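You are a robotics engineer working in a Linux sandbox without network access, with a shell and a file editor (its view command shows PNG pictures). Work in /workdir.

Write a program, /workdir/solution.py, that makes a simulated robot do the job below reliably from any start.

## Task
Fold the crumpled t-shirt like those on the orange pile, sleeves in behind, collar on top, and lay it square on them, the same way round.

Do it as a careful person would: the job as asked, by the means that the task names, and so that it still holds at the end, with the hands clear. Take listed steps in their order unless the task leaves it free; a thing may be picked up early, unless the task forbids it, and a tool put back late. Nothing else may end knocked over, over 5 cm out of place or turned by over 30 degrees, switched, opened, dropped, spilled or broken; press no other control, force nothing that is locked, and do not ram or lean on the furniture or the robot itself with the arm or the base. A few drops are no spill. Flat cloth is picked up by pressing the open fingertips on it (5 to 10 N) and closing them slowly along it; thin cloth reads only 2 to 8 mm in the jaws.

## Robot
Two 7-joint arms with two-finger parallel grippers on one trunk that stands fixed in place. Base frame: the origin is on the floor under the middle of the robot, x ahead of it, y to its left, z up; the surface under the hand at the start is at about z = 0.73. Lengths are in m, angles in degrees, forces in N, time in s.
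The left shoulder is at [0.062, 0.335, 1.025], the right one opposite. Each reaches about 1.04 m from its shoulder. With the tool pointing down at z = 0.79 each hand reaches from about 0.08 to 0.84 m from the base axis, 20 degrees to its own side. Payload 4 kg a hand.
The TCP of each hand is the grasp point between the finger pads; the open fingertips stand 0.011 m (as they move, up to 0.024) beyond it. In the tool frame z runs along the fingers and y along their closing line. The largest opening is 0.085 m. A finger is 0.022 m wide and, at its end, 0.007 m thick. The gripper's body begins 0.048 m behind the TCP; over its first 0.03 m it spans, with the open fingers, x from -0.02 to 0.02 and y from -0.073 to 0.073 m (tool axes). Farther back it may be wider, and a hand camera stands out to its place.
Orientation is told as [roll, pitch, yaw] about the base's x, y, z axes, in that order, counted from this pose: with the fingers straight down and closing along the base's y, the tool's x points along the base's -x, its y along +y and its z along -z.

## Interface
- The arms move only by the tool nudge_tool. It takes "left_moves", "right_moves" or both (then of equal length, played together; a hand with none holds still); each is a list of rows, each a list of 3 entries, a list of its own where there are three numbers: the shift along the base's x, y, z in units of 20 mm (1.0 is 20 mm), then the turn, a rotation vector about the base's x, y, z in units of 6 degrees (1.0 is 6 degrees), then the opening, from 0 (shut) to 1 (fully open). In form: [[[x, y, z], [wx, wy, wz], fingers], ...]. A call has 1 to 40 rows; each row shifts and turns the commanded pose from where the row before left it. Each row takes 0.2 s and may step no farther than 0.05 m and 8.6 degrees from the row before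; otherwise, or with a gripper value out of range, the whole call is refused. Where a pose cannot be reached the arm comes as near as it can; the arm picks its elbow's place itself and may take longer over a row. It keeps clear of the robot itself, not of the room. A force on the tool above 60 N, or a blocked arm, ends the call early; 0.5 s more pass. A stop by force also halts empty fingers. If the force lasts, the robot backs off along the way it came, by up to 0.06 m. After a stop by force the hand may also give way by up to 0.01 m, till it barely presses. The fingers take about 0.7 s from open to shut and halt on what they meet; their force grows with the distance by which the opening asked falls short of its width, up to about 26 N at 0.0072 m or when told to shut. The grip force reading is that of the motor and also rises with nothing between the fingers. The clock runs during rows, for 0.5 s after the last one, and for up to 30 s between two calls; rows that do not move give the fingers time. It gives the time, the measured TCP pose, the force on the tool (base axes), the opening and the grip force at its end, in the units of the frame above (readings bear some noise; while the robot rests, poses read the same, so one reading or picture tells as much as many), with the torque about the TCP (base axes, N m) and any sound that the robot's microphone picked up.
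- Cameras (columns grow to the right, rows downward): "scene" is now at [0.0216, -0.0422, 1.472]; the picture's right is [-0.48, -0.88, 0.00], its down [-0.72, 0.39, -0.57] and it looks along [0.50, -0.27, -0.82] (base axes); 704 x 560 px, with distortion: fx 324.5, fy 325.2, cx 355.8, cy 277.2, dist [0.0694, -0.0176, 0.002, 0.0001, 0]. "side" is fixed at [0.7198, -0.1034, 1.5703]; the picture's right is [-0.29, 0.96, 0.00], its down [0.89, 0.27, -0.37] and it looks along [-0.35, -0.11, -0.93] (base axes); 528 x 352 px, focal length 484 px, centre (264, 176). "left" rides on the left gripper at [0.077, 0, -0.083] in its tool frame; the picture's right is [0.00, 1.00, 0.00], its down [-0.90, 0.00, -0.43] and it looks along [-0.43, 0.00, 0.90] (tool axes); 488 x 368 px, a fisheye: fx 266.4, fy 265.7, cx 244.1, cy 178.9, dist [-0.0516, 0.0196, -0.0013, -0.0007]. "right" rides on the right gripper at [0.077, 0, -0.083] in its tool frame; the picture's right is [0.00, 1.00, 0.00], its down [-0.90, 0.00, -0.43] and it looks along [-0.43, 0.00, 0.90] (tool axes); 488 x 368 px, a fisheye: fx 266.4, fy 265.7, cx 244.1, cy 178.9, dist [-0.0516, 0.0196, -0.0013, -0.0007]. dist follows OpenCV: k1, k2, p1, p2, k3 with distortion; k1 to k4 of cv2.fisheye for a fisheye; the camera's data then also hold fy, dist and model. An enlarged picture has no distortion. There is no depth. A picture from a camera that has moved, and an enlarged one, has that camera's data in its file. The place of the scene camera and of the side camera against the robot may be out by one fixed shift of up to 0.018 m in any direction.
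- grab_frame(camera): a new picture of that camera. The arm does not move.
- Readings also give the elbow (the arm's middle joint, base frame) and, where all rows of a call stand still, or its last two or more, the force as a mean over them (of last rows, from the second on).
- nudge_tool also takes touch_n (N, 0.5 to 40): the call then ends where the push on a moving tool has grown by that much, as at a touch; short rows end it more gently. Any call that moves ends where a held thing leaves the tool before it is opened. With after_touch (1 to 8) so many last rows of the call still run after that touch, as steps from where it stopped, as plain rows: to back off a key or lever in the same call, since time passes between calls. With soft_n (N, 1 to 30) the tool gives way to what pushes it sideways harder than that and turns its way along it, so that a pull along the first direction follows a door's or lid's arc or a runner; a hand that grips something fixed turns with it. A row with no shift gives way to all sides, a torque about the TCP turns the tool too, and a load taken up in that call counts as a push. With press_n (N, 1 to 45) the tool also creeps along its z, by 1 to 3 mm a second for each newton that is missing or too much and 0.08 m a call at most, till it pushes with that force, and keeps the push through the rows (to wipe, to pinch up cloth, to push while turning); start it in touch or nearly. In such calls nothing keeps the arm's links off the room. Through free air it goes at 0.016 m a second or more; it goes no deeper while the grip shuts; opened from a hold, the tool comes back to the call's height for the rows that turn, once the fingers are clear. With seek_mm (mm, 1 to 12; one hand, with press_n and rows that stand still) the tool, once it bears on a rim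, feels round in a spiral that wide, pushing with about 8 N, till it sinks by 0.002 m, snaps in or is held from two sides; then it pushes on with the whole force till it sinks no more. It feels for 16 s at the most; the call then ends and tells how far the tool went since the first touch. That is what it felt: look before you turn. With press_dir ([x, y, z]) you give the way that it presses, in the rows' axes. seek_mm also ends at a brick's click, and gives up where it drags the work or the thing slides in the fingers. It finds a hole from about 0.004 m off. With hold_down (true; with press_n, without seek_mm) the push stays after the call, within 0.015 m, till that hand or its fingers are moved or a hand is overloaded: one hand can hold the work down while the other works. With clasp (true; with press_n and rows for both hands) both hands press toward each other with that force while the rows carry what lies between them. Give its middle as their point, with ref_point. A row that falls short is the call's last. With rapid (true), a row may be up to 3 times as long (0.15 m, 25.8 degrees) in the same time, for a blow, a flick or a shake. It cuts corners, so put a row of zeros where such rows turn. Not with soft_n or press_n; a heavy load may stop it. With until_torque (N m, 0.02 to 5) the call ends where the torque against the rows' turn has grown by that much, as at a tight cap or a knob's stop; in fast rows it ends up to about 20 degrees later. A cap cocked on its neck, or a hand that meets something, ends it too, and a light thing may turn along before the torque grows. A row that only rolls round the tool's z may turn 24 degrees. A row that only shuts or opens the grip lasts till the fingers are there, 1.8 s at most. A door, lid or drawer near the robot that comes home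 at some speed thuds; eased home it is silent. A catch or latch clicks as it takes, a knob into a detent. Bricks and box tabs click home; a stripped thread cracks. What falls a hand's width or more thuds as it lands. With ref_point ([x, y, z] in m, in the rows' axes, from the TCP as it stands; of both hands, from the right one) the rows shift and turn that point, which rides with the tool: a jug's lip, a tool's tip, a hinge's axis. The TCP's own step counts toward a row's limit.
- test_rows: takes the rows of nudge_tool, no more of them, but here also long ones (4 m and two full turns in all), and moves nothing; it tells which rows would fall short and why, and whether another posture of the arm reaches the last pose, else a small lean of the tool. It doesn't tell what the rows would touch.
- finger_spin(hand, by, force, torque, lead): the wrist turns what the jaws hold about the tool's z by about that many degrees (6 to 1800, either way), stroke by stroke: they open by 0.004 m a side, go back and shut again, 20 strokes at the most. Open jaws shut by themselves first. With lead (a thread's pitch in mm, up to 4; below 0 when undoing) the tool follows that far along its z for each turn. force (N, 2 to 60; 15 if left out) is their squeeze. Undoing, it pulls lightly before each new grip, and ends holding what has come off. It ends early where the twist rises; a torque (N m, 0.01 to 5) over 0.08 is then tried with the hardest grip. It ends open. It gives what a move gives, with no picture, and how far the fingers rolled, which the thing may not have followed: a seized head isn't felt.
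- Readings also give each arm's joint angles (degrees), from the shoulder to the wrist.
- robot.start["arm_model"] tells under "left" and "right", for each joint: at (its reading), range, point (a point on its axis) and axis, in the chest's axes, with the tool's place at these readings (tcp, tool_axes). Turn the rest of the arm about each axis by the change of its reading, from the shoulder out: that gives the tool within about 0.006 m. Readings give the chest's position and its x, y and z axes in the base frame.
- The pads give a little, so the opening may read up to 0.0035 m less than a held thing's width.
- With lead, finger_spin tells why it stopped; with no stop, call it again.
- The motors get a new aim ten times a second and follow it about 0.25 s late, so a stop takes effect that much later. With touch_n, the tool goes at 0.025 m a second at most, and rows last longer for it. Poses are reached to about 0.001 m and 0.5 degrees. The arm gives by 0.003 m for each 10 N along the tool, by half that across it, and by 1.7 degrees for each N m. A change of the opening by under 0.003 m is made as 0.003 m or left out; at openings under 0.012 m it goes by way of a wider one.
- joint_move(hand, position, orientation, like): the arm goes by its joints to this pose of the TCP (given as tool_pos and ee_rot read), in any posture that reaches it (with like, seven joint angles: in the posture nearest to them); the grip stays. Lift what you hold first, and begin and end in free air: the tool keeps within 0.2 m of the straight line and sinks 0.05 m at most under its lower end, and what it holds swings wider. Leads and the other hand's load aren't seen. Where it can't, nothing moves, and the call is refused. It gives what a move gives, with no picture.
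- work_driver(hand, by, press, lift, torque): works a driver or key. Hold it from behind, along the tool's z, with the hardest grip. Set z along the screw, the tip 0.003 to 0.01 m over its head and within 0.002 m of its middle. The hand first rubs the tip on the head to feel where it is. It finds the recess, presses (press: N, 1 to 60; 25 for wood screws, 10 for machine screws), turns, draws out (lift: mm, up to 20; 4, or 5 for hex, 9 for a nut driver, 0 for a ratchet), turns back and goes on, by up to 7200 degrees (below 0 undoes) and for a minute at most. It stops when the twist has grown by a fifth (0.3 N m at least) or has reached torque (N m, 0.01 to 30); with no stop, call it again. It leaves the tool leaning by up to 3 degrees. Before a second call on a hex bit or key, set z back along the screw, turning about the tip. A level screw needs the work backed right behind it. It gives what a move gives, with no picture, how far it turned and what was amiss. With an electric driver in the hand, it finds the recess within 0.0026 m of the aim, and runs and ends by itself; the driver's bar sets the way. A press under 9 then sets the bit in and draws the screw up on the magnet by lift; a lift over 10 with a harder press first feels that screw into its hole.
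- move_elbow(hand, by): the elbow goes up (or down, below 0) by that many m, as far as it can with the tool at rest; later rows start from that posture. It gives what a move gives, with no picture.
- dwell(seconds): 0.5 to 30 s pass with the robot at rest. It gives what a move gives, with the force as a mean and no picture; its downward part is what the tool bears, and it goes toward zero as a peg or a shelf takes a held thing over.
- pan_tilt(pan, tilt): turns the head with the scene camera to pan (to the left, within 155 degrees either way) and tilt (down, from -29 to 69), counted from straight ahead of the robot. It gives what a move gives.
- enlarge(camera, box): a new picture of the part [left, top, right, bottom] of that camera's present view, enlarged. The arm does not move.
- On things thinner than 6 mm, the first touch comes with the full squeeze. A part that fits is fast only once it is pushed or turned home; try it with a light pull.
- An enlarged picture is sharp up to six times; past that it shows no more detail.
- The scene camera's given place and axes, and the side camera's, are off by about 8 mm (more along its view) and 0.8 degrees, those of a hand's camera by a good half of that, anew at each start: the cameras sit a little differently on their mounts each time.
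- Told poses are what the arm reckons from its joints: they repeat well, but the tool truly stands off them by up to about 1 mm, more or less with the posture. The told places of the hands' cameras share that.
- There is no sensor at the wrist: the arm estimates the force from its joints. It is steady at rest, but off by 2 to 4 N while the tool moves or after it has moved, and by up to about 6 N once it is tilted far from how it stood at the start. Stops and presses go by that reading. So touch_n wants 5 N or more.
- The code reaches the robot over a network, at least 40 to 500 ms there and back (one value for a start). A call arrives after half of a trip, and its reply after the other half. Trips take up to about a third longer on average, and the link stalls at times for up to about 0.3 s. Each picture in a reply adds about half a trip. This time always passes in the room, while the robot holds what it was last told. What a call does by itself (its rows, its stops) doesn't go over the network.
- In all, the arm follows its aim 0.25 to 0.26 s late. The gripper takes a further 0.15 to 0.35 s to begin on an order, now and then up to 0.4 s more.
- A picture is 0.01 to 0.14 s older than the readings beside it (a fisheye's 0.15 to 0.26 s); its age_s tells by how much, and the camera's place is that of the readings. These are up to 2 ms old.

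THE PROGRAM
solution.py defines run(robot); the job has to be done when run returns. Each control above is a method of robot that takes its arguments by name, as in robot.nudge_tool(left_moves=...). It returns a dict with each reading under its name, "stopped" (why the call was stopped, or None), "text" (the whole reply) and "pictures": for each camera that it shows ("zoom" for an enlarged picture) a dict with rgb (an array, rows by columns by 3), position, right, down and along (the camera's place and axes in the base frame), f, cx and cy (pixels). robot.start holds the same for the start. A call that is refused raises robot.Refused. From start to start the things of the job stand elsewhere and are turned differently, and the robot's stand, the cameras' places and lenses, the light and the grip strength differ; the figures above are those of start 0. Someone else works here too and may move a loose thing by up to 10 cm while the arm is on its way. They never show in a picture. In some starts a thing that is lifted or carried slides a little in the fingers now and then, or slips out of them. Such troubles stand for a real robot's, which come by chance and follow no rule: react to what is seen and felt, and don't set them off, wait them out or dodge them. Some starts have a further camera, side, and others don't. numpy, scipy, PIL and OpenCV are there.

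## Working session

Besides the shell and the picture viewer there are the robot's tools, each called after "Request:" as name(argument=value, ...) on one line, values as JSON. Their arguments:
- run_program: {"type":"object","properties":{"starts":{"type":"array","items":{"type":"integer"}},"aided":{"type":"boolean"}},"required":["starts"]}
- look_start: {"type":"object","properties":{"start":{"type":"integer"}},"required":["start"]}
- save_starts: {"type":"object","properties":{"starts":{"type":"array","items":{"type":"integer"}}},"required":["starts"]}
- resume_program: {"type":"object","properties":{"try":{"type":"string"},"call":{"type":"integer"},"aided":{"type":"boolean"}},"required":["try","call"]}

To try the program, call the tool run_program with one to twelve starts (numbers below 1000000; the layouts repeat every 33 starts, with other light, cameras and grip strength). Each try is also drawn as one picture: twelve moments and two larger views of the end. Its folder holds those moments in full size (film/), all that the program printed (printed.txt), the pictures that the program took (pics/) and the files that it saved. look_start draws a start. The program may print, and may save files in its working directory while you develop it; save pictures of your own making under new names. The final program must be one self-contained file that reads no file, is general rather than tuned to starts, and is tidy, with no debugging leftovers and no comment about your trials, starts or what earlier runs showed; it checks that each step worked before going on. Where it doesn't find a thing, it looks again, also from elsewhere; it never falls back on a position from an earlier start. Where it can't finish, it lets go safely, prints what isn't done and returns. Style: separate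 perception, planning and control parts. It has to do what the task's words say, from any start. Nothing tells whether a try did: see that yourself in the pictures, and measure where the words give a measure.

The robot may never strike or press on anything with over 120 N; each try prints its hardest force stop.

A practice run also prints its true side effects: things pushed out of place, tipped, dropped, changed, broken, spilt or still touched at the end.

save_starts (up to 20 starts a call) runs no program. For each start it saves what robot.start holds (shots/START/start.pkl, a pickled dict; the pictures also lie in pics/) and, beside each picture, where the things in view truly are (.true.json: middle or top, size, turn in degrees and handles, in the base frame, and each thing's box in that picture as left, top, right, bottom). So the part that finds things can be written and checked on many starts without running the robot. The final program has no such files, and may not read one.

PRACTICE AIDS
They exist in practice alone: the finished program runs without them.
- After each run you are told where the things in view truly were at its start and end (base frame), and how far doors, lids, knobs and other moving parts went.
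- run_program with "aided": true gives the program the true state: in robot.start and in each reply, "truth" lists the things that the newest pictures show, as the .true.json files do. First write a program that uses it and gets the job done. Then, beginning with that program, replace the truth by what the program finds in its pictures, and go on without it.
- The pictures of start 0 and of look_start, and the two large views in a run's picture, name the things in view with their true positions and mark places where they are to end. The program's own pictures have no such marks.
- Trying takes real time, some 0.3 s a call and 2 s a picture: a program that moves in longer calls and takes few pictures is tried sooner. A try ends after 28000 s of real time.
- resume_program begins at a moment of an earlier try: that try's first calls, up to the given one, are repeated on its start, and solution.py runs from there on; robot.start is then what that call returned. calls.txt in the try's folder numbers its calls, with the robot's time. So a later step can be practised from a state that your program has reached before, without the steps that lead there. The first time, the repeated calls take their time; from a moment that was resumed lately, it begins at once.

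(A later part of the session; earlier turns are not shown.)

```bash
cd /workdir && cat dev/src/a_head.py dev/src/b_view.py dev/src/c_find.py
```

```text
from dataclasses import dataclass, replace
from functools import cache, cached_property

import cv2
import numpy as np
from scipy import ndimage
from scipy.optimize import least_squares
from scipy.spatial.transform import Rotation

SIDE = {"left": 1, "right": -1}
HANDS = tuple(SIDE)
SHOULDER = {"left": np.array([0.062, 0.335, 1.025]), "right": np.array([0.062, -0.335, 1.025])}
TABLE_Z = 0.73          # nominal; the fingertips feel the true height at every pinch
TIP = 0.024             # the shut fingertips stand this far beyond the TCP
UPPER_ARM, FOREARM = 0.421, 0.314
WRIST = 0.31            # from the TCP back to the wrist's centre
WRIST_REACH = 0.705     # from the shoulder to the wrist, with the elbow still bent
JAW = 0.085             # largest opening
CAMERA_IN_TOOL = np.array([0.077, 0.0, -0.083])

# Half the outline of the flat shirt: u from the hem to the collar, v from its middle line to the side.
PATTERN = np.array([(0.0, 0.0), (0.0, 0.127), (0.197, 0.130), (0.187, 0.168), (0.252, 0.204), (0.292, 0.148),
                    (0.310, 0.104), (0.339, 0.043), (0.329, 0.02), (0.328, 0.0)])
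HEM_CORNER, ARMPIT, CUFF_LOW, CUFF_HIGH, _, SHOULDER_SEAM, COLLAR_TIP = PATTERN[1:8]
CUFF_WIDTH = float(np.linalg.norm(CUFF_HIGH - CUFF_LOW))


def unit(degrees):
    return np.array([np.cos(np.radians(degrees)), np.sin(np.radians(degrees))])


def heading(vector):
    return float(np.degrees(np.arctan2(vector[1], vector[0])))


def wrap(degrees, period=360.0):
    return (degrees + period / 2) % period - period / 2


def length(vector):
    return float(np.linalg.norm(vector))


def cross(a, b):
    return a[..., 0] * b[..., 1] - a[..., 1] * b[..., 0]


def at_height(xy, z):
    return np.array([xy[0], xy[1], z])


@dataclass(frozen=True)
class Frame:
    """Plane coordinates: u runs along `angle`, v to the left of it."""
    origin: np.ndarray
    angle: float

    @property
    def axes(self):
        return np.array([unit(self.angle), unit(self.angle + 90)])

    def world(self, uv):
        return self.origin + np.asarray(uv, float) @ self.axes

    def local(self, xy):
        return (np.asarray(xy, float) - self.origin) @ self.axes.T


# ---------------------------------------------------------------- perception: pictures

class View:
    """A picture with its camera. `mount` is a shift and a turn that correct its pose, in its own axes."""

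    def __init__(self, picture, mount=(0.0,) * 6):
        self.picture = picture
        self.rgb = np.ascontiguousarray(picture["rgb"], np.uint8)
        told = np.array([picture["right"], picture["down"], picture["along"]], float)
        self.axes = Rotation.from_rotvec(mount[3:]).as_matrix() @ told
        self.position = np.asarray(picture["position"], float) + np.asarray(mount[:3]) @ told

    def project(self, points):
        """Pixels at which points of the base frame are seen."""
        x, y, z = np.moveaxis((np.asarray(points, float) - self.position) @ self.axes.T, -1, 0)
        lens = self.picture
        if lens.get("model") == "fisheye":
            radius = np.maximum(np.hypot(x, y), 1e-9)
            theta = np.arctan2(radius, z)
            scale = theta * np.polyval([*lens["dist"][::-1], 1.0], theta ** 2) / radius
            a, b = x * scale, y * scale
        else:
            a, b = (np.clip(c / np.maximum(z, 1e-3), -1.8, 1.8) for c in (x, y))
            if lens.get("dist") is not None:
                k1, k2, p1, p2, k3 = lens["dist"]
                r2 = a * a + b * b
                scale = np.polyval([k3, k2, k1, 1.0], r2)
                a, b = (a * scale + 2 * p1 * a * b + p2 * (r2 + 2 * a * a),
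                        b * scale + 2 * p2 * a * b + p1 * (r2 + 2 * b * b))
        return np.stack([a * lens["f"] + lens["cx"], b * lens.get("fy", lens["f"]) + lens["cy"]], -1)

    def box_round(self, points):
        """The part of the picture that holds these points, for `enlarge`."""
        pixels = self.project(points)
        size = np.array(self.rgb.shape[1::-1])
        low, high = np.clip(pixels.min(0), 0, size - 16), np.clip(pixels.max(0), 16, size)
        return [int(low[0]), int(low[1]), int(high[0]), int(high[1])]

    def shifted(self, xy, z_from, z_to):
        """Where a point that seems to lie at xy on one level lies if it is on another."""
        scale = (self.position[2] - z_to) / (self.position[2] - z_from)
        return self.position[:2] + (np.asarray(xy) - self.position[:2]) * scale


class Plan:
    """A view redrawn to scale on a plane: by default the level one at height z, x upward and y to the left."""

    def __init__(self, view, centre, reach, z=TABLE_Z, cell=0.001, plane=None):
        self.view, self.z, self.cell = view, z, cell
        self.plane = np.array([[0, 0, z], [1, 0, 0], [0, 1, 0]] if plane is None else plane, float)
        self.corner = np.asarray(centre[:2], float) + reach
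        count = int(round(2 * reach / cell))
        self.grid = self.world(np.stack(np.mgrid[:count, :count], -1))
        pixels = view.project(self.in_space(self.grid)).astype(np.float32) - 0.5
        self.rgb = cv2.remap(view.rgb, pixels[..., 0], pixels[..., 1], cv2.INTER_LINEAR)
        self.seen = self.rgb.any(-1)
        logs = np.log(cv2.GaussianBlur(self.rgb.astype(np.float32), (0, 0), 0.8) + 4)
        self.red = logs[..., 0] - logs[..., 1]
        self.yellow = logs[..., 1] - logs[..., 2]
        self.light = logs[..., 0]

    def in_space(self, xy):
        return self.plane[0] + np.asarray(xy) @ self.plane[1:]

    def world(self, cells):
        return self.corner - np.asarray(cells) * self.cell

    def cells(self, xy):
        return (self.corner - np.asarray(xy)) / self.cell

    def sample(self, layer, xy):
        rows_columns = np.moveaxis(self.cells(xy), -1, 0)
        return ndimage.map_coordinates(np.asarray(layer, np.float32), rows_columns, order=1, mode="nearest")

    def disc(self, radius):
        size = 2 * int(round(radius / self.cell)) + 1
        return cv2.getStructuringElement(cv2.MORPH_ELLIPSE, (size, size))

    def opened(self, mask, radius):
        return cv2.morphologyEx(mask.astype(np.uint8), cv2.MORPH_OPEN, self.disc(radius)) > 0

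    def closed(self, mask, radius):
        return cv2.morphologyEx(mask.astype(np.uint8), cv2.MORPH_CLOSE, self.disc(radius)) > 0

    def patches(self, mask, least_area):
        labels, count = ndimage.label(mask)
        areas = np.bincount(labels.ravel(), minlength=count + 1) * self.cell ** 2
        return [Patch(self, labels == k) for k in range(1, count + 1) if areas[k] >= least_area]


class Patch:
    """A connected region of a plan."""

    def __init__(self, plan, mask):
        self.plan, self.mask = plan, mask
        self.points = plan.world(np.argwhere(mask))
        self.centre = self.points.mean(0)
        self.area = len(self.points) * plan.cell ** 2

    def holds(self, xy):
        return self.plan.sample(self.mask, np.atleast_2d(xy)) > 0.5

    @cached_property
    def depth(self):
        """For each cell, how far inside the border it is; below zero outside."""
        inside, outside = ndimage.distance_transform_edt(self.mask), ndimage.distance_transform_edt(~self.mask)
        return (np.where(self.mask, inside - 0.5, 0.5 - outside) * self.plan.cell).astype(np.float32)

    def outline(self, spacing=0.001):
        """The border, counterclockwise and evenly spaced."""
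        contours, _ = cv2.findContours(self.mask.astype(np.uint8), cv2.RETR_EXTERNAL, cv2.CHAIN_APPROX_NONE)
        ring = self.plan.world(max(contours, key=len)[:, 0, ::-1])
        ring = ndimage.gaussian_filter1d(ring, 1.5, axis=0, mode="wrap")
        ahead = np.roll(ring, -1, 0)
        if np.sum(ring[:, 0] * ahead[:, 1] - ring[:, 1] * ahead[:, 0]) < 0:
            ring = ring[::-1]
        ring = np.vstack([ring, ring[:1]])
        run = np.r_[0, np.cumsum(np.linalg.norm(np.diff(ring, axis=0), axis=1))]
        stations = np.arange(0, run[-1], spacing)
        return np.stack([np.interp(stations, run, ring[:, k]) for k in (0, 1)], -1)


# ---------------------------------------------------------------- perception: things

def is_warm(plan):
    """Orange or yellow, also where the picture is overexposed."""
    return (plan.red + plan.yellow > 0.55) | ((plan.rgb[..., 0] > 245) & (plan.yellow > 0.28))


def garments(plan, leave_out=False, least_area=0.005):
    """The orange garments in a plan, with their print filled in."""
    warm = is_warm(plan) & (plan.red < 1.2 * plan.yellow + 0.3) & np.logical_not(leave_out)
    orange = warm & (plan.red > 0.38)
    found = plan.patches(ndimage.binary_fill_holes(plan.opened(warm, 0.002)), least_area)
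    return [patch for patch in found if orange[patch.mask].mean() > 0.35]


def sun_on(garment):
    """The yellow disc of the print, if it shows."""
    plan = garment.plan
    yellow = garment.mask & (plan.red < 0.5 * np.median(plan.red[garment.mask])) & is_warm(plan)
    discs = plan.patches(plan.opened(yellow, 0.006), 0.0005)
    return max(discs, key=lambda disc: disc.area) if discs else None


def collar_heading(garment):
    """Which way the collar lies from the print: the sun stands over the waves. None unless both show."""
    sun = sun_on(garment)
    if sun is None:
        return None
    rays = np.array([unit(angle) for angle in range(0, 360, 5)])
    waves = sum(garment.plan.sample(~is_warm(garment.plan), sun.centre + radius * rays)
                for radius in (0.035, 0.04, 0.045, 0.05))
    return heading(-waves @ rays) if waves.sum() > 15 else None


@dataclass(frozen=True)
class Packet:
    """A folded shirt: a frame in its middle with u toward the collar, its length and width, and its top's height."""
    frame: Frame
    size: np.ndarray
    top: float

    def corner(self, along, across):
        return self.frame.world(self.size / 2 * [along, across])

    def distance(self, xy):
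        return np.linalg.norm(np.maximum(np.abs(self.frame.local(xy)) - self.size / 2, 0), axis=-1)


def packet_of(garment, rough_angle, top):
    """The box round a folded garment, along its line of symmetry."""
    ring, turns = garment.outline(), np.arange(10.0, 171.0, 10.0)
    sine = np.sin(np.radians(turns))

    def lopsidedness(angle):
        excess = np.max(ring @ unit(angle + turns), 0) - np.max(ring @ unit(angle - turns), 0)
        return np.sum(np.abs(excess - sine * (excess @ sine) / (sine @ sine)))

    frame = Frame(np.zeros(2), float(min(rough_angle + np.arange(-20, 20.1, 0.5), key=lopsidedness)))
    low, high = frame.local(ring).min(0), frame.local(ring).max(0)
    return Packet(Frame(frame.world((low + high) / 2), frame.angle), high - low, top)


def locate_and_calibrate(sightings, guess):
    """From (picture, pixel) pairs of one point: that point, the camera's mount and the worst misfit in pixels."""
    spread = np.array([0.003] * 3 + [np.radians(0.3)] * 3)

    def misfit(x):
        seen = [View(picture, x[3:] * spread).project(x[:3]) - pixel for picture, pixel in sightings]
        return np.r_[np.ravel(seen) / 0.4, x[3:]]

    fit = least_squares(misfit, np.r_[guess, np.zeros(6)], x_scale=[0.003] * 3 + [1] * 6)
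    return fit.x[:3], fit.x[3:] * spread, 0.4 * np.abs(fit.fun[:-6]).max()


def free_table(plan, clothes):
    """The x of the table's front edge, and the y of the first thing that stands to the left of the clothes."""
    cloth = np.any([patch.mask for patch in clothes], axis=0)
    away = ndimage.distance_transform_edt(~cloth) * plan.cell
    tint = (plan.red + plan.yellow)[(away > 0.02) & (away < 0.08) & plan.seen]
    bare = plan.opened(plan.seen & (plan.red + plan.yellow < 0.5 * np.percentile(tint, 35)), 0.015)
    top = np.vstack([patch.points for patch in plan.patches(bare, 0.02) if away[patch.mask].min() < 0.12])
    lowest = min(patch.centre[1] for patch in clothes)
    lane = top[(top[:, 1] > lowest) & (top[:, 1] < lowest + 0.6)]
    front = float(np.percentile(lane[:, 0], 0.5))
    others = plan.world(np.argwhere(plan.opened(is_warm(plan) & (away > 0.02), 0.004)))
    others = others[(others[:, 0] > front + 0.05) & (others[:, 0] < 0.85) & (others[:, 1] > lowest + 0.3)]
    return front, float(others[:, 1].min()) if len(others) else np.inf


@dataclass(frozen=True)
class Corner:
    """A corner of an outline. Its edges are unit vectors away from it; `runs` tells how far they stay straight."""
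    point: np.ndarray
    edges: np.ndarray
    runs: tuple
    flaw: float


def corners_of(patch, widest=120.0):
    """The sharp corners that stick out of an outline."""
    ring = patch.outline()
    arms = [[np.roll(ring, -sign * step, 0) for step in (6, 15, 24)] for sign in (1, -1)]
    edges = np.stack([(far - near) / np.linalg.norm(far - near, axis=1)[:, None] for near, _, far in arms], 1)
    sine = cross(edges[:, 0], edges[:, 1])
    angle = np.degrees(np.arctan2(sine, np.sum(edges[:, 0] * edges[:, 1], 1)))
    meet = arms[0][0] + edges[:, 0] * (cross(arms[1][0] - arms[0][0], edges[:, 1]) / np.maximum(sine, 0.1))[:, None]
    bend = sum(np.linalg.norm(middle - (near + far) / 2, axis=1) for near, middle, far in arms)
    flaw = np.linalg.norm(meet - ring, axis=1) / 0.003 + bend / 0.002
    flaw[(angle < 35) | (angle > widest)] = np.inf
    found = []
    for k in np.flatnonzero((flaw == ndimage.minimum_filter1d(flaw, 31, mode="wrap")) & (flaw < 4)):
        runs = tuple(straight_run(np.roll(ring, -k, 0)[::sign][3:]) for sign in (1, -1))
        found.append(Corner((meet[k] + ring[k]) / 2, edges[k], runs, float(flaw[k])))
    return found


def straight_run(border):
    """How far a border runs before it turns off."""
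    for end in range(12, min(len(border), 260), 3):
        chord = border[end] - border[0]
        if np.abs(cross(border[:end] - border[0], chord)).max() > (0.002 + 0.03 * length(chord)) * length(chord):
            break
    return length(border[end] - border[0])


def stitching(plan, corner, k):
    """How much darker the cloth is where a hem's stitches would run along one edge of a corner."""
    edge, other = corner.edges[k], corner.edges[1 - k]
    inward = other - (other @ edge) * edge
    offsets = np.arange(0.005, 0.0205, 0.0005)
    spots = (corner.point + np.arange(0.006, 0.03, 0.002)[:, None, None] * edge
             + offsets[None, :, None] * inward / length(inward))
    profile = np.median(plan.sample(plan.light, spots), axis=0)
    return float(np.max(np.minimum(profile[:-12], profile[12:]) - profile[6:-6]))


def hem_corners(garment):
    """The corners that may be the hem's, the likeliest first, each with the hem as its first edge."""
    found, rated = corners_of(garment), []
    for corner in found:
        lines = [stitching(garment.plan, corner, k) for k in (0, 1)]
        k = int(np.argmax(lines))
        hem, side = corner.edges[k], corner.edges[1 - k]
        cuff = any(length(other.point - corner.point - CUFF_WIDTH * hem) < 0.025 for other in found)
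        merit = (min(lines[k] / 0.04, 2) + min(corner.runs[k], 0.1) / 0.05 + min(corner.runs[1 - k], 0.08) / 0.05
                 - corner.flaw - 4 * abs(hem @ side) - 4 * cuff)
        rated.append((merit, Corner(corner.point, np.array([hem, side]), corner.runs, corner.flaw)))
    return sorted(rated, key=lambda pair: -pair[0])
```

```bash
cd /workdir && cat dev/src/c_fit.py dev/src/d_plan.py
```

```text
def mirrored(half):
    return np.vstack([half, half[-2:0:-1] * [1, -1]])


def along(corners, spacing=0.004):
    """Evenly spaced points on a line through some corners."""
    corners = np.asarray(corners, float)
    run = np.r_[0, np.cumsum(np.linalg.norm(np.diff(corners, axis=0), axis=1))]
    stations = np.linspace(0, run[-1], max(2, int(run[-1] / spacing) + 1))
    return np.stack([np.interp(stations, run, corners[:, k]) for k in (0, 1)], -1)


@cache
def pattern_depths():
    """How far inside the flat pattern each point of a 1 mm grid lies; the grid's middle is the pattern's origin."""
    inside = cv2.fillPoly(np.zeros((1201, 1201), np.uint8),
                          [np.round(mirrored(PATTERN)[:, ::-1] * 1000 + 600).astype(np.int32)], 1) > 0
    return (ndimage.distance_transform_edt(inside) - ndimage.distance_transform_edt(~inside)) / 1000


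def pattern_depth(uv):
    cells = np.clip(np.round(uv * 1000).astype(int) + 600, 0, 1200)
    return pattern_depths()[cells[..., 0], cells[..., 1]]


@dataclass(frozen=True)
class Layout:
    """A garment with the flat pattern laid over it. Side 1 is to the left, looking from the hem to the collar."""
    garment: Patch
    frame: Frame

    def depth(self, uv):
        return self.garment.plan.sample(self.garment.depth, self.frame.world(uv))

    def follows(self, corners, side, tolerance=0.009):
        """The share of a stretch of the pattern's border that the garment's border follows."""
        return float(np.mean(np.abs(self.depth(along(np.asarray(corners) * [1, side]))) < tolerance))

    def inside_edge(self, uv, inward, bite):
        """The point `bite` inside the garment's border, on a line through a point of the pattern's border."""
        line = np.asarray(uv) + np.arange(-0.03, 0.06, 0.001)[:, None] * inward
        return self.frame.world(line[np.argmax(self.depth(line) > 0)] + bite * inward)


def fit_pattern(garment):
    """Lays the pattern where it explains most of the garment's outline and leaves none of it outside."""
    ring = garment.outline(0.008) - garment.centre

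    def best_of(angles, centre, reach, step, tolerance):
        shifts = np.arange(-reach, reach + step / 2, step)
        places = centre + np.stack(np.meshgrid(shifts, shifts), -1).reshape(-1, 2)
        rated = []
        for angle in angles:
            depth = pattern_depth(Frame(np.zeros(2), angle).local(ring) + places[:, None]) / tolerance
            merit = np.sum(1 / (1 + depth ** 2) - 0.5 * (depth < -2), axis=1)
            rated.append((merit.max(), angle, places[merit.argmax()]))
        return max(rated, key=lambda entry: entry[0])[1:]

    angle, place = best_of(np.arange(-180, 180, 4.0), np.array([0.17, 0.0]), 0.11, 0.008, 0.008)
    angle, place = best_of(angle + np.arange(-4, 4.1, 0.5), place, 0.01, 0.001, 0.005)
    return Layout(garment, Frame(Frame(garment.centre, angle).world(-place), float(angle)))


def lowest_tip(plan):
    """In an upright plan of a hanging garment: its lowest tip, and the middle of the cloth just above that."""
    found = garments(plan, least_area=0.002)
    if not found:
        return None
    points = max(found, key=lambda patch: patch.points[:, 0].max() + patch.area).points
    above = points[:, 0] - points[:, 0].min()
    return plan.in_space([points[above < 0.012].mean(0), points[above < 0.07].mean(0)])


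def crossing(rays):
    """The point nearest to some rays, each given by two points."""
    ways = [(b - a) / length(b - a) for a, b in rays]
    across = [np.eye(3) - np.outer(way, way) for way in ways]
    return np.linalg.solve(sum(across), sum(matrix @ a for matrix, (a, _) in zip(across, rays)))


# ---------------------------------------------------------------- planning

@dataclass(frozen=True)
class Pose:
    """A hand's goal. `lean` points where the fingers point, and its length is their angle to the plumb line."""
    position: np.ndarray
    yaw: float
    lean: np.ndarray
    opening: float

    @property
    def rotation(self):
        swing = Rotation.from_rotvec([self.lean[1], -self.lean[0], 0.0], degrees=True)
        return swing * Rotation.from_euler("z", self.yaw, degrees=True)

    @property
    def fingers(self):
        return self.rotation.apply([0.0, 0.0, -1.0])

    @property
    def tip(self):
        return self.position + TIP * self.fingers

    def toward(self, other, share):
        return Pose(self.position + (other.position - self.position) * share,
                    self.yaw + (other.yaw - self.yaw) * share,
                    self.lean + (other.lean - self.lean) * share, other.opening)

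    def moved(self, shift):
        return replace(self, position=self.position + shift)


def easy_yaw(hand, xy):
    """The yaw that puts the last joint in the middle of its range."""
    return 180 + heading(np.asarray(xy[:2]) - SHOULDER[hand][:2])


def within_reach(hand, pose):
    """Whether the arm gets there with its elbow up and bent, and the wrist short of its stop."""
    line = pose.position - WRIST * pose.fingers - SHOULDER[hand]
    span = length(line)
    if span > WRIST_REACH:
        return False
    dip = np.arccos(np.clip((FOREARM ** 2 + span ** 2 - UPPER_ARM ** 2) / (2 * FOREARM * span), -1, 1))
    rise = np.arcsin(line[2] / span) - dip
    forearm = np.r_[np.cos(rise) * unit(heading(line)), np.sin(rise)]
    return forearm @ pose.fingers > np.cos(np.radians(106))


def tip_pose(hand, tip, yaw, opening, lean=(0.0, 0.0), give=None):
    """The pose with the fingertips at `tip`, leaning further along `give` where the wrist is out of reach."""
    tip = np.asarray(tip, float)
    outward = tip[:2] - SHOULDER[hand][:2]
    give = outward / length(outward) if give is None else give * np.sign(give @ outward)
    for extra in range(0, 41, 2):
        pose = Pose(tip, yaw, np.asarray(lean, float) + extra * give, opening)
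        pose = pose.moved(-TIP * pose.fingers)
        if within_reach(hand, pose):
            break
    return pose


def camera_pose(place, target, yaw):
    """The pose from which a hand's camera at `place` sees `target` in the part of its picture free of fingers."""
    ray = np.asarray(target, float) - place
    slant = np.degrees(np.arctan2(length(ray[:2]), -ray[2])) * unit(heading(ray))
    pose = Pose(np.zeros(3), yaw, slant - 11 * unit(yaw), 1.0)
    return pose.moved(place - pose.rotation.apply(CAMERA_IN_TOOL * [-1, 1, -1]))


@dataclass(frozen=True)
class Spot:
    """Where and how a hand pinches cloth: the jaws close across `yaw`, so the hand can only give way along it."""
    xy: np.ndarray
    yaw: float
    lean: tuple = (0.0, 0.0)
    opening: float = 0.42

    def pose(self, hand, z):
        return tip_pose(hand, at_height(self.xy, z), self.yaw, self.opening, self.lean, unit(self.yaw))


def nearest_yaw(hand, xy, yaw):
    """Of the two yaws with the same closing line, the one that twists the wrist less."""
    middle = easy_yaw(hand, xy)
    return middle + wrap(yaw - middle, 180)


def choose_site(pile, front, left_limit):
    """Where the hem's middle is to lie: on free table beside the pile, as near to the robot's middle as may be."""
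    right_limit = max(pile.corner(along, across)[1] for along in (-1, 1) for across in (-1, 1))
    return Frame(np.array([max(0.35, front + 0.03), min(max(0.0, right_limit + 0.28), left_limit - 0.29)]), 0.0)


def turned(point, axis, degrees):
    """A point turned about the plumb line through `axis`."""
    return axis + Rotation.from_euler("z", degrees, degrees=True).apply(point - axis)


def pair(middle, z, angle, span, yaws, leans):
    """Both hands holding cloth, `span` apart on a line across `angle`, their fingers leaning toward each other."""
    across = unit(angle + 90)
    return {hand: tip_pose(hand, at_height(middle + side * span / 2 * across, z), yaws[hand] + angle, 0.0,
                           -side * leans[hand] * across) for hand, side in SIDE.items()}


def laying(start, end, depth, z_end):
    """(place, height) stations that lay down cloth which hangs `depth` deep, drawing it from `start` to `end`."""
    return [(start + (end - start) * share, z_end + (TABLE_Z + depth - z_end) * height)
            for share, height in ((0.0, 1.1), (0.1, 0.93), (0.38, 0.62), (0.68, 0.27), (0.9, 0.06), (1.0, 0.0))]


def folding(spots, ends, z_end):
    """The arcs that carry pinched cloth over to `ends`, a little slack so that what lies flat stays put."""
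    steps = []
    for turn in np.linspace(0, np.pi, 8)[1:]:
        steps.append({})
        for hand, spot in spots.items():
            chord = ends[hand] - spot.xy
            z = TABLE_Z + 0.004 + (z_end - TABLE_Z - 0.004) * turn / np.pi + 0.35 * length(chord) * np.sin(turn)
            steps[-1][hand] = tip_pose(hand, at_height(spot.xy + chord * (1 - np.cos(turn)) / 2, z),
                                       spot.yaw, 0.0, spot.lean)
    return steps
```

```bash
cd /workdir && cat dev/src/e_control.py dev/src/f_job.py
```

```text
# ---------------------------------------------------------------- control

class Setback(Exception):
    """A step did not turn out as it should."""


class Arms:
    """Moves the two hands and keeps their latest readings."""

    def __init__(self, robot):
        self.robot = robot
        self.reading = robot.start
        self.opening = {hand: self.gap(hand) / JAW if self.gap(hand) > 0.012 else 0.0 for hand in HANDS}

    def gap(self, hand):
        return min(float(self.reading[f"{hand}_finger_gap"]), JAW)

    def force(self, hand):
        return np.array(self.reading[f"{hand}_wrist_force"], float)

    def pose(self, hand):
        position = np.array(self.reading[f"{hand}_tool_pos"], float)
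        rotation = Rotation.from_euler("xyz", self.reading[f"{hand}_ee_rot"], degrees=True)
        fingers = rotation.apply([0.0, 0.0, -1.0])
        lean = np.degrees(np.arccos(np.clip(-fingers[2], -1, 1))) * unit(heading(fingers))
        swing = Pose(position, 0.0, lean, 0.0).rotation
        yaw, middle = (swing.inv() * rotation).as_euler("zyx", degrees=True)[0], easy_yaw(hand, position)
        return Pose(position, middle + wrap(yaw - middle), lean, self.opening[hand])

    def play(self, tracks, **options):
        """Runs through the poses, a row each. False if the robot stopped on the way."""
        rows = {}
        for hand, track in tracks.items():
            rows[hand] = [[((b.position - a.position) / 0.02).tolist(),
                           ((b.rotation * a.rotation.inv()).as_rotvec(degrees=True) / 6).tolist(),
                           float(b.opening)] for a, b in zip([self.pose(hand)] + track, track)]
        for first in range(0, max(map(len, rows.values())), 40):
            moves = {f"{hand}_moves": rows[hand][first:first + 40] for hand in rows}
            self.reading = self.robot.nudge_tool(**moves, **options)
            for hand in rows:
                self.opening[hand] = moves[f"{hand}_moves"][-1][2]
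            if self.reading["stopped"]:
                return False
        return True

    def follow(self, steps, stride=0.045):
        """Moves hands together through steps that give a pose for each. True if they got to the last one."""
        tracks = {hand: [self.pose(hand)] for hand in steps[0]}
        for step, row in zip(steps, np.broadcast_to(stride, len(steps))):
            legs = {hand: (tracks[hand][-1], step[hand]) for hand in tracks}
            count = max(max(length(b.position - a.position) / row,
                            np.hypot(b.yaw - a.yaw, length(b.lean - a.lean)) / 7.8) for a, b in legs.values())
            count = max(1, int(np.ceil(count)))
            for hand, (a, b) in legs.items():
                tracks[hand] += [a.toward(b, (i + 1) / count) for i in range(count)]
        finished = self.play({hand: track[1:] for hand, track in tracks.items()})
        return finished and all(length(self.pose(hand).position - pose.position) < 0.015
                                for hand, pose in steps[-1].items())

    def holding(self, hand):
        return self.opening[hand] == 0 and self.gap(hand) > 0.0012

    def swing_to(self, hand, pose):
        """Goes to a pose in free air by the joints, ending with the elbow up and the wrist untwisted."""
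        azimuth, sign = easy_yaw(hand, pose.position) - 180, 1 if hand == "right" else -1
        joints = [sign * azimuth, 25, 0, 90, 0, 65, sign * (pose.yaw - azimuth - 180)]
        try:
            self.reading = self.robot.joint_move(hand=hand, position=pose.position.tolist(), like=joints,
                                                 orientation=pose.rotation.as_euler("xyz", degrees=True).tolist())
        except self.robot.Refused:
            return False
        return not self.reading["stopped"]

    def go(self, poses):
        """Takes hands through free air, by the joints where the straight way is blocked."""
        if self.follow([poses]):
            return
        for hand, pose in poses.items():
            if length(self.pose(hand).position - pose.position) > 0.01 and not self.swing_to(hand, pose):
                raise Setback(f"the {hand} hand cannot get to {pose.position.round(2)}")

    def rise(self, hands, z):
        """Lifts the fingertips that are lower than z straight up to it."""
        low = {hand: self.pose(hand) for hand in hands if self.pose(hand).tip[2] < z - 0.005}
        if low:
            self.follow([{hand: pose.moved([0, 0, z - pose.tip[2]]) for hand, pose in low.items()}])

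    def grip_rows(self, hand, openings):
        """Rows that only work the fingers. A tiny shift keeps each from waiting for them."""
        pose = self.pose(hand)
        return [replace(pose, opening=opening).moved([0.0001 * (k % 2), 0, 0])
                for k, opening in enumerate(openings, 1)]

    def pinch(self, spots, z=TABLE_Z):
        """Presses the open fingertips on the cloth and closes them along it."""
        self.go({hand: spot.pose(hand, z + 0.075) for hand, spot in spots.items()})
        self.follow([{hand: spot.pose(hand, z + gap) for hand, spot in spots.items()} for gap in (0.025, 0.005)],
                    stride=[0.04, 0.012])
        if any(length(self.pose(hand).tip[:2] - spot.xy) > 0.006 for hand, spot in spots.items()):
            raise Setback("a hand did not get to the cloth")
        shares = np.array([1, 1, 0.72, 0.45, 0, 0, 0, 0])
        self.play({hand: self.grip_rows(hand, spot.opening * shares) for hand, spot in spots.items()}, press_n=6)
        self.check_hold(spots)

    def check_hold(self, hands):
        for hand in hands:
            if not self.holding(hand):
                raise Setback(f"the {hand} hand holds no cloth")

    def grasp(self, hand, pose):
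        """Closes the fingers on cloth that hangs free."""
        self.follow([{hand: pose.moved(-0.06 * pose.fingers)}, {hand: pose}], stride=[0.04, 0.02])
        self.play({hand: self.grip_rows(hand, [0.6, 0.3, 0, 0, 0, 0, 0])})
        self.check_hold([hand])

    def carry(self, steps, stride=0.04):
        """Moves hands that hold cloth."""
        arrived = self.follow(steps, stride)
        self.check_hold(steps[0])
        if not arrived:
            raise Setback(f"a carry was cut short ({self.reading['stopped'] or 'out of reach'})")

    def release(self, hands, onward=(0.0, 0.0), opening=0.38):
        """Opens the fingers a little, and leaves along `onward` so that the pinched edge falls flat."""
        leaving = [at_height(share * np.asarray(onward), rise) for share, rise in ((0.5, 0.012), (1, 0.035), (1, 0.07))]
        tracks = {hand: self.grip_rows(hand, [opening] * 4) for hand in hands}
        self.play({hand: track + [track[-1].moved(shift) for shift in leaving] for hand, track in tracks.items()})


class Eyes:
    """Takes pictures, bringing the head or a hand to where it has to."""

    def __init__(self, arms):
        self.arms, self.robot = arms, arms.robot
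        self.mounts = {}

    def view(self, camera, close_on=None):
        """A camera's present view, enlarged round some points if they are given."""
        mount = self.mounts.get(camera, np.zeros(6))
        view = View(self.robot.grab_frame(camera=camera)["pictures"][camera], mount)
        if close_on is None:
            return view
        return View(self.robot.enlarge(camera=camera, box=view.box_round(close_on))["pictures"]["zoom"], mount)

    def whole_table(self, pan):
        self.arms.reading = self.robot.pan_tilt(pan=pan, tilt=52)
        return Plan(self.view("scene"), (0.6, 0.0), 0.75, TABLE_Z + 0.015, 0.002)

    def square(self, hand, centre, reach, z):
        """A sharp plan of a level square, as a hand sees it from where it is."""
        corners = [at_height(centre + reach * np.array([a, b]), z) for a in (-1, 1) for b in (-1, 1)]
        return Plan(self.view(hand, corners), centre, reach, z, reach / 260)

    def from_above(self, centre, reach, z=TABLE_Z + 0.003, hand="right"):
        place = at_height(centre - 0.035 * unit(easy_yaw(hand, centre) - 180), z + 0.16 + 1.1 * reach)
        self.arms.go({hand: camera_pose(place, at_height(centre, z), 180.0)})
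        return self.square(hand, centre, reach, z)


# ---------------------------------------------------------------- the job

PARKED = {"left": tip_pose("left", [0.32, 0.30, 0.92], 170, 1.0), "right": tip_pose("right", [0.28, -0.37, 0.92], 180, 1.0)}


class Job:
    """The steps of the job, each of which looks at what the one before it left."""

    def __init__(self, robot):
        self.arms = Arms(robot)
        self.eyes = Eyes(self.arms)
        self.pile = self.site = None

    def survey(self):
        """Finds the pile and a place to work."""
        for hand in HANDS:
            if not self.arms.swing_to(hand, PARKED[hand]):
                self.arms.go({hand: PARKED[hand]})
        for pan in (-8, -35, 25):
            plan = self.eyes.whole_table(pan)
            clothes = garments(plan)
            suns = [sun_on(garment) for garment in clothes if collar_heading(garment) is not None]
            if suns:
                break
        else:
            raise Setback("the pile is not in sight")
        sun = max(suns, key=lambda patch: patch.area)
        self.calibrate(at_height(plan.view.shifted(sun.centre, plan.z, TABLE_Z + 0.06), TABLE_Z + 0.06))
        self.site = choose_site(self.pile, *free_table(plan, clothes))

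    def calibrate(self, guess):
        """Views the sun on the pile from several sides, for its height and for how the right camera sits."""
        sightings = []
        for offset, yaw in (((-0.05, 0.15), 190), ((-0.05, 0.09), 255), ((-0.04, 0.02), 125), ((-0.03, 0.0), 180)):
            self.arms.go({"right": camera_pose(guess + at_height(offset, 0.3), guess, yaw)})
            plan = Plan(self.eyes.view("right"), guess, 0.15, guess[2])
            suns = [sun for sun in map(sun_on, garments(plan)) if sun]
            if suns:
                sun = min(suns, key=lambda patch: length(patch.centre - guess[:2]))
                sightings.append((plan.view.picture, plan.view.project(plan.in_space(sun.centre))))
        if len(sightings) < 3:
            raise Setback("the pile's print is not in sight")
        sun, mount, misfit = locate_and_calibrate(sightings, guess)
        if misfit > 1.5:
            raise Setback("the views of the pile disagree")
        self.eyes.mounts["right"] = mount
        self.measure_pile(sun[:2], sun[2])

    def measure_pile(self, near, top):
        plan = self.eyes.from_above(near, 0.14, top - 0.008)
        printed = [garment for garment in garments(plan) if collar_heading(garment) is not None]
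        if not printed:
            raise Setback("the pile is not in sight")
        garment = min(printed, key=lambda patch: length(patch.centre - near))
        self.pile = packet_of(garment, collar_heading(garment), top)

    def shirt_in(self, plan):
        """The loose shirt in a plan, or None."""
        pile = self.pile.distance(plan.view.shifted(plan.grid, plan.z, self.pile.top)) < 0.012
        found = garments(plan, pile | (self.pile.distance(plan.grid) < 0.015))
        return max(found, key=lambda patch: patch.area) if found else None

    def find_shirt(self):
        """Roughly where the loose shirt lies."""
        self.arms.rise(HANDS, TABLE_Z + 0.15)
        self.arms.go(PARKED)
        for pan in (-8, -35, 25):
            shirt = self.shirt_in(self.eyes.whole_table(pan))
            if shirt:
                return shirt.centre
        raise Setback("the shirt is not in sight")

    def look_at_shirt(self, near, reach):
        """The loose shirt from above, whole."""
        for _ in range(3):
            shirt = self.shirt_in(self.eyes.from_above(near, reach))
            if shirt and np.abs(shirt.points - near).max() < reach - 0.005:
                return shirt
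            near = shirt.centre if shirt else self.find_shirt()
            reach = min(reach + 0.03, 0.25)
        raise Setback("the shirt is not in sight as a whole")

    def look_down(self, uv, reach):
        """Clears the left hand away and looks at a place of the site."""
        self.arms.rise(HANDS, TABLE_Z + 0.13)
        self.arms.go({"left": PARKED["left"]})
        return self.look_at_shirt(self.site.world(uv), reach)

    def hang_up(self, spot):
        """Lifts the shirt clear of the table by one spot, and brings the left hand's camera level with its end."""
        self.arms.pinch({"right": spot})
        hook = at_height(self.site.world((0.1, -0.14)), TABLE_Z + 0.55)
        yaw = easy_yaw("right", hook) + 45
        self.arms.carry([{"right": tip_pose("right", at_height(spot.xy, TABLE_Z + 0.12), spot.yaw, 0.0)},
                         {"right": tip_pose("right", at_height((spot.xy + hook[:2]) / 2, TABLE_Z + 0.36), yaw, 0.0)},
                         {"right": tip_pose("right", hook, yaw, 0.0)}], stride=0.045)
        self.arms.follow([{"left": tip_pose("left", hook + [-0.05, 0.32, -0.33], 230, 1.0, (0, -25))}])
        self.arms.go({"left": tip_pose("left", hook + [0, 0.19, -0.385], 270, 1.0, (0, -65))})
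        return hook, yaw

    def sight_lowest(self, hook, yaw):
        """Turns the hanging shirt. The rays to its lowest tip and to the cloth above that, turned back to yaw 0."""
        self.arms.carry([{"right": tip_pose("right", hook, yaw, 0.0)}])
        view = self.eyes.view("left")
        upright = [[0, hook[1], 0], [0, 0, 1], [1, 0, 0]]
        seen = lowest_tip(Plan(view, (TABLE_Z + 0.29, hook[0]), 0.2, cell=0.0015, plane=upright))
        if seen is None:
            raise Setback("no shirt hangs from the right hand")
        return [turned(np.array([view.position, point]), hook, -yaw) for point in seen]

    def take_lowest(self, hook, yaw):
        """Turns the shirt's lowest tip toward the left hand and takes it. Gives the length between the hands."""
        sights = [self.sight_lowest(hook, yaw), self.sight_lowest(hook, yaw - 90)]
        tip, bulk = (crossing(rays) for rays in zip(*sights))
        middle = easy_yaw("right", hook)
        yaw = middle + np.clip(wrap(90 - heading(tip - bulk) - middle), -135, 135)
        eye, seen = self.sight_lowest(hook, yaw)[0]
        tip = eye + (seen - eye) * ((tip - eye) @ (seen - eye)) / length(seen - eye) ** 2
        place = turned(tip, hook, yaw) + [0, -0.015, 0.008]
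        self.arms.grasp("left", tip_pose("left", place, 270, 1.0, (0, -65)))
        return length(self.arms.pose("left").position - hook)

    def spread_diagonal(self, spot):
        """Hangs the shirt by one spot, takes its far end too, and lays it out between them."""
        hook, yaw = self.hang_up(spot)
        span = self.take_lowest(hook, yaw)
        yaws, leans = {"left": 270, "right": 200}, {"left": 25, "right": 0}
        left, right = (self.arms.pose(hand).tip for hand in HANDS)
        halfway = {"left": tip_pose("left", left + [0.05, 0.13, 0.09], 270, 0.0, (0, -45)),
                   "right": tip_pose("right", right + [0.05, -0.03, -0.1], (self.arms.pose("right").yaw + 200) / 2, 0.0)}
        stations = laying(self.site.world((0.34, 0)), self.site.world((0.05, 0)), 0.27, TABLE_Z + 0.012)
        self.arms.carry([halfway] + [pair(place, z, 0, span, yaws, leans) for place, z in stations], stride=0.045)
        self.arms.release(HANDS, (-0.02, 0))
        return self.look_down((0.16, 0), 0.24)

    def spread_by_shoulders(self, layout, width=0.13):
        """Lifts the shirt by both shoulders, lets it hang open and draws it out on the site, collar last."""
        top = np.interp(width, PATTERN[7:3:-1, 1], PATTERN[7:3:-1, 0])
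        angle, depth = layout.frame.angle, top - 0.018
        places = {hand: layout.inside_edge((top, side * width), np.array([-1.0, 0]), 0.018)
                  for hand, side in SIDE.items()}
        self.arms.pinch({hand: Spot(places[hand], 90 + angle) for hand in HANDS})
        middle, span = (places["left"] + places["right"]) / 2, length(places["left"] - places["right"])
        yaws, leans = dict.fromkeys(HANDS, 90), dict.fromkeys(HANDS, 0)
        stations = laying(self.site.world((-0.04, 0)), self.site.world((depth, 0)), depth, TABLE_Z + 0.012)
        self.arms.carry([pair(middle, TABLE_Z + 0.07, angle, span, yaws, leans),
                         pair((middle + stations[0][0]) / 2, TABLE_Z + 0.24, angle / 2, span, yaws, leans)]
                        + [pair(place, z, 0, span, yaws, leans) for place, z in stations])
        self.arms.release(HANDS, (0.03, 0))
        return self.look_down((0.17, 0), 0.24)

    def fold_side(self, layout, hand, z_end, crease=0.08, overshoot=0.012):
        """Folds a side and its sleeve onto the back: `hand` takes the cuff, the other one the hem's corner."""
        side, frame = SIDE[hand], layout.frame
        other = HANDS[1 - HANDS.index(hand)]
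        inward, forward = np.array([0.0, -side]), unit(frame.angle)
        cuff = layout.inside_edge((0.4 * CUFF_LOW + 0.6 * CUFF_HIGH) * [1, side], inward, 0.018)
        hem = frame.local(layout.inside_edge((0, side * 0.09), np.array([1.0, 0]), 0.016))[0]
        corner = layout.inside_edge((hem, side * HEM_CORNER[1]), inward, 0.014)
        spots = {hand: Spot(cuff, 180 + frame.angle), other: Spot(corner, 180 + frame.angle, 12 * forward)}
        ends = {name: frame.world(frame.local(spot.xy) * [1, -1] + [0, side * (2 * crease - overshoot)])
                for name, spot in spots.items()}
        self.arms.pinch(spots)
        self.arms.carry(folding(spots, ends, z_end), stride=0.03)
        self.arms.release(HANDS, 0.025 * inward @ frame.axes)
```

```bash
cd /workdir && cat dev/dbg.py dev/e3.py dev/off.py dev/rows.py dev/mk.sh; echo ------; cat dev/e2.py; echo -----; grep -n "def trailer" -A40 dev/x1.py
```

```text
import pickle, time
T0=[time.time()]
def grid(plan,marks=()):
    im=plan.rgb.copy(); H,W=im.shape[:2]
    for k in range(-30,30):
        v=k*0.05; r,c=np.round(plan.cells([v,v])).astype(int)
        if 0<=r<H: cv2.putText(im,f'{v:.2f}',(2,r+4),0,0.4,(255,255,0),1); im[r,40::10]=(255,255,255)
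        if 0<=c<W: cv2.putText(im,f'{v:.2f}',(c-16,12),0,0.4,(255,255,0),1); im[16::10,c]=(255,255,255)
    for m in marks:
        r,c=plan.cells(m[:2]); cv2.circle(im,(int(c),int(r)),3,(0,255,0),-1)
    return im
NS=[0]
def save(plan,name='',marks=(),**extra):
    NS[0]+=1; n=f'o_{NS[0]:02d}{name}'
    cv2.imwrite(n+'.png',grid(plan,marks)[...,::-1])
    pickle.dump(dict(picture=plan.view.picture,position=plan.view.position,axes=plan.view.axes,centre=plan.world(np.array(plan.rgb.shape[:2])/2),reach=plan.rgb.shape[0]*plan.cell/2,z=plan.z,cell=plan.cell,plane=plan.plane,**extra),open(n+'.pkl','wb'))
def show(A,tag,hands=HANDS):
    r=A.reading
    print(f"[{tag}] t={r['time_s']} real={time.time()-T0[0]:.0f} {r['stopped'] or ''}",*[f"| {h[0]} {np.round(A.pose(h).tip,3).tolist()} gap {r[h+'_finger_gap']}" for h in hands])
def truth(r,say=True):
    for t in r.get('truth',[]):
        if 'crumpled' in t['name']:
            if say: print('   truth',t['own_corners'],t['neck'],'top',t['top_z'],'open',t['lies_open'])
            return t
Z=np.zeros(2)
def side(A,p,r=0.14,cam='scene'):
    v=View(A.robot.grab_frame(camera=cam)['pictures'][cam])
    A.robot.enlarge(camera=cam,box=v.box_round([np.array(p)+[a,b,c] for a in(-r,r) for b in (-r,r) for c in (-r/2,r/2)]))
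_square=Eyes.square
def square(self,*a,**k):
    p=_square(self,*a,**k); save(p,'sq'); return p
Eyes.square=square
_wt=Eyes.whole_table
def wt(self,*a,**k):
    p=_wt(self,*a,**k); save(p,'scene'); return p
Eyes.whole_table=wt
_sw=Arms.swing_to
def sw(self,hand,pose):
    ok=_sw(self,hand,pose)
    if self.reading['time_s']>25 or not ok: print('   swing',hand,pose.position.round(2),ok)
    return ok
Arms.swing_to=sw
def cheat(J):
    r=J.arms.robot.start; th=r['truth']
    c=max([t['centre'] for t in th if 'folded' in t['name']],key=lambda c:c[2])
    J.pile=Packet(Frame(np.array(c[:2]),0.0),np.array([0.166,0.159]),0.786); J.site=choose_site(J.pile,c[0]-0.355,c[1]+0.725)

_lt=lowest_tip
def lowest_tip(plan):
    r=_lt(plan); save(plan,'hang',[] if r is None else [p[[2,0]] for p in r]); return r
def run(robot):
    J=Job(robot); A,Y=J.arms,J.eyes; cheat(J); S=J.site
    for hand in HANDS: A.swing_to(hand, PARKED[hand])
    shirt=J.look_at_shirt(np.array(truth(robot.start,False)['centre'][:2]),0.15)
    m,c=hem_corners(shirt)[0]
    xy=c.point+0.02*c.edges[1]+0.013*c.edges[0]
    _g=A.grasp
    def g(h,p):
        t=truth(robot.grab_frame(camera='left'),False); print('aim-cuff',(p.tip-t['own_corners'][2]).round(3)); _g(h,p); show(A,'grasp',['left']); side(A,p.tip,0.12)
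    A.grasp=g
    L=fit_pattern(J.spread_diagonal(Spot(xy,nearest_yaw('right',xy,heading(c.edges[0])))))
    f=[round(L.follows(PATTERN[5:],s,0.015),2) for s in (1,-1)]; V={0.56:0.11,0.61:0.125,0.66:0.14,0.71:0.125}[round(J.pile.frame.origin[0],2)]; print(f,V)
    if min(f)<0.8: return
    L=fit_pattern(J.spread_by_shoulders(L,V)); show(A,'flat',[])
    J.fold_side(L,'right',0.742); A.rise(HANDS,0.85)
    J.fold_side(L,'left',0.748); show(A,'sides',[])
    J.look_down((0.17,0),0.2)
import sys,glob,pickle,os
src=''.join(open(f).read() for f in sorted(glob.glob('/workdir/dev/src/*.py')))+open('/workdir/dev/dbg.py').read()
exec(compile(src,'src','exec'),globals())
sys.path.insert(0,'/workdir/dev')
from sheet import sheet
def load(f):
    d=pickle.load(open(f,'rb')); v=View(d['picture']); v.position=d['position']; v.axes=d.get('axes',v.axes)
    p=Plan(v,d['centre'],d['reach'],d['z'],d['cell'],d.get('plane')); p.extra=d; return p
def draw(im,plan,pts,col,closed=False,th=1):
    cv2.polylines(im,[np.round(plan.cells(np.asarray(pts))[:,::-1]).astype(np.int32)],closed,col,th)
def dot(im,plan,p,col,r=3):
    a,b=plan.cells(p[:2]); cv2.circle(im,(int(b),int(a)),r,col,-1)
# rows.py run size item item ... ; item: o_NN prefix, or z:k (k-th zoom pic), s:k (scene pic); one column per start
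import sys,glob,cv2,os
sys.path.insert(0,'/workdir/dev')
from sheet import sheet
import numpy as np
runs=sorted(glob.glob(f'/workdir/runs/{sys.argv[1]}*'),key=lambda r:int(r.split('_start')[1])); size=int(sys.argv[2]); ims=[];lab=[]
for it in sys.argv[3:]:
    for run in runs:
        kind,k=it.split(':'); k=int(k)
        fs=sorted(glob.glob(f'{run}/pics/*zoom.png' if kind=='z' else f'{run}/o_*{kind}*.png'))
        try: i=cv2.imread(fs[k])[...,::-1]
        except IndexError: i=np.zeros((size,size,3),np.uint8)
        ims.append(cv2.resize(i,None,fx=size/max(i.shape),fy=size/max(i.shape),interpolation=cv2.INTER_AREA)); lab.append(run.split('_start')[1])
n=len(runs); cols=n if n*size<=2000 and n>2 else (len(ims) if n<=2 and len(ims)*size<=2000 else 2000//size)
sheet(ims,cols,'/workdir/dev/v/a.png',1,lab)
cd /workdir; cat dev/src/*.py dev/dbg.py "$@" > solution.py; python3 -m py_compile solution.py; date
------
def run(robot):
    A=Arms(robot)
    F=Frame(np.array([0.574,0.056]),14); V=unit(104)
    pinch(A,{'left':(F.world([0.010,0.061]),284,-15*V),'right':(F.world([0.010,-0.061]),104,15*V)},opening=0.5)
    S=(('left',1),('right',-1))
    way=[(0.01,0.76),(0.02,0.82),(0.03,0.875),(0.02,0.925)]
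    carry(A,{h:[at_height(F.world([u,s*0.061]),z) for u,z in way] for h,s in S},step=0.03)
    G=Frame(np.array([0.60,0.0]),0); V=unit(90)
    def go(way):
        n=len(way)
        carry(A,{h:[at_height(G.world([u,s*0.061]),z) for u,z in way] for h,s in S},step=0.03,yaws={h:[180+s*90]*n for h,s in S},leans={h:[-s*15*V]*n for h,s in S})
    go([(-0.18,0.93),(-0.16,0.895),(-0.10,0.865)]); side(A,[0.48,0.0,0.8],cam='side')
    go([(-0.045,0.81),(-0.015,0.765),(0.0,0.745)])
    release(A,['left','right'],back=0.03*unit(0),opening=0.4)
    A.follow({'left':[A.pose('left').moved([0,0.1,0.08])],'right':[A.pose('right').moved([0,-0.1,0.08])]})
    c=G.world([-0.08,0])
    g=look(A,c+[0.03,0],'a',height=0.36,z=0.74); zoom(A,c,'z',reach=0.15,z=0.745); show(A,'a'); side(A,[*c,0.75])
    q=G.local(g.points); print(q.min(0),q.max(0))
    C=g.points[np.argmax(g.points@unit(45))]; h0=45
    H0=C-0.018*unit(h0)
    pinch(A,{'right':(H0,h0+270)},opening=0.45)
    P=Frame(np.array([0.61,-0.436]),0); h1=-133
    H1=P.world([-0.089,-0.0815])-0.022*unit(h1)
    H,hs=trailer(H0,h0,H1,h1)
    dist=np.linalg.norm(np.maximum(np.abs(P.local(H))-[0.089,0.0815],0),axis=1)
    z=np.interp(dist,[0.0,0.10],[0.85,0.748]); left=np.linalg.norm(H-H1,axis=1); z=np.minimum(z,0.815+0.4*left)
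    print(np.c_[H,z,hs].round(2)[::3].tolist())
    W=[at_height(a,b) for a,b in zip(H,z)]
    A.robot.pan_tilt(pan=-20,tilt=48)
    for a,b in ((1,12),(12,22),(22,26),(26,30)):
        carry(A,{'right':W[a:b]},yaws={'right':hs[a:b]+270},leans={'right':[Z]*(b-a)},step=0.03)
        side(A,W[b-1]-at_height(0.1*unit(hs[b-1]),0),r=0.16,cam='side'); piletruth(robot.grab_frame(camera='scene'))
    release(A,['right'],opening=0.45)
    c=P.origin
    g=look(A,c,'a',height=0.40,z=0.805); zoom(A,c,'z',reach=0.15,z=0.805); show(A,'a')
    side(A,[*c,0.8])
-----
29:def trailer(H0,h0,H1,h1,L=0.15,n=30):
30-    T0=H0-L*unit(h0); T1=H1-L*unit(h1); d=length(T1-T0); k=d/(3*np.cos(np.radians(h1-h0)/4)**2)
31-    t=np.linspace(0,1,n)[:,None]; B=[T0,T0+k*unit(h0),T1-k*unit(h1),T1]
32-    T=sum(comb(3,k)*(1-t)**(3-k)*t**k*B[k] for k in range(4))
33-    D=sum(comb(2,k)*(1-t)**(2-k)*t**k*(B[k+1]-B[k]) for k in range(3))
34-    hs=np.degrees(np.unwrap(np.arctan2(D[:,1],D[:,0])))
35-    return T+L*np.array([unit(h) for h in hs]),hs
36-def piletruth(r):
37-    print('   pile',[t['centre'] for t in r.get('truth',[]) if 'folded' in t['name'] and t['centre'][2]>0.775])
```

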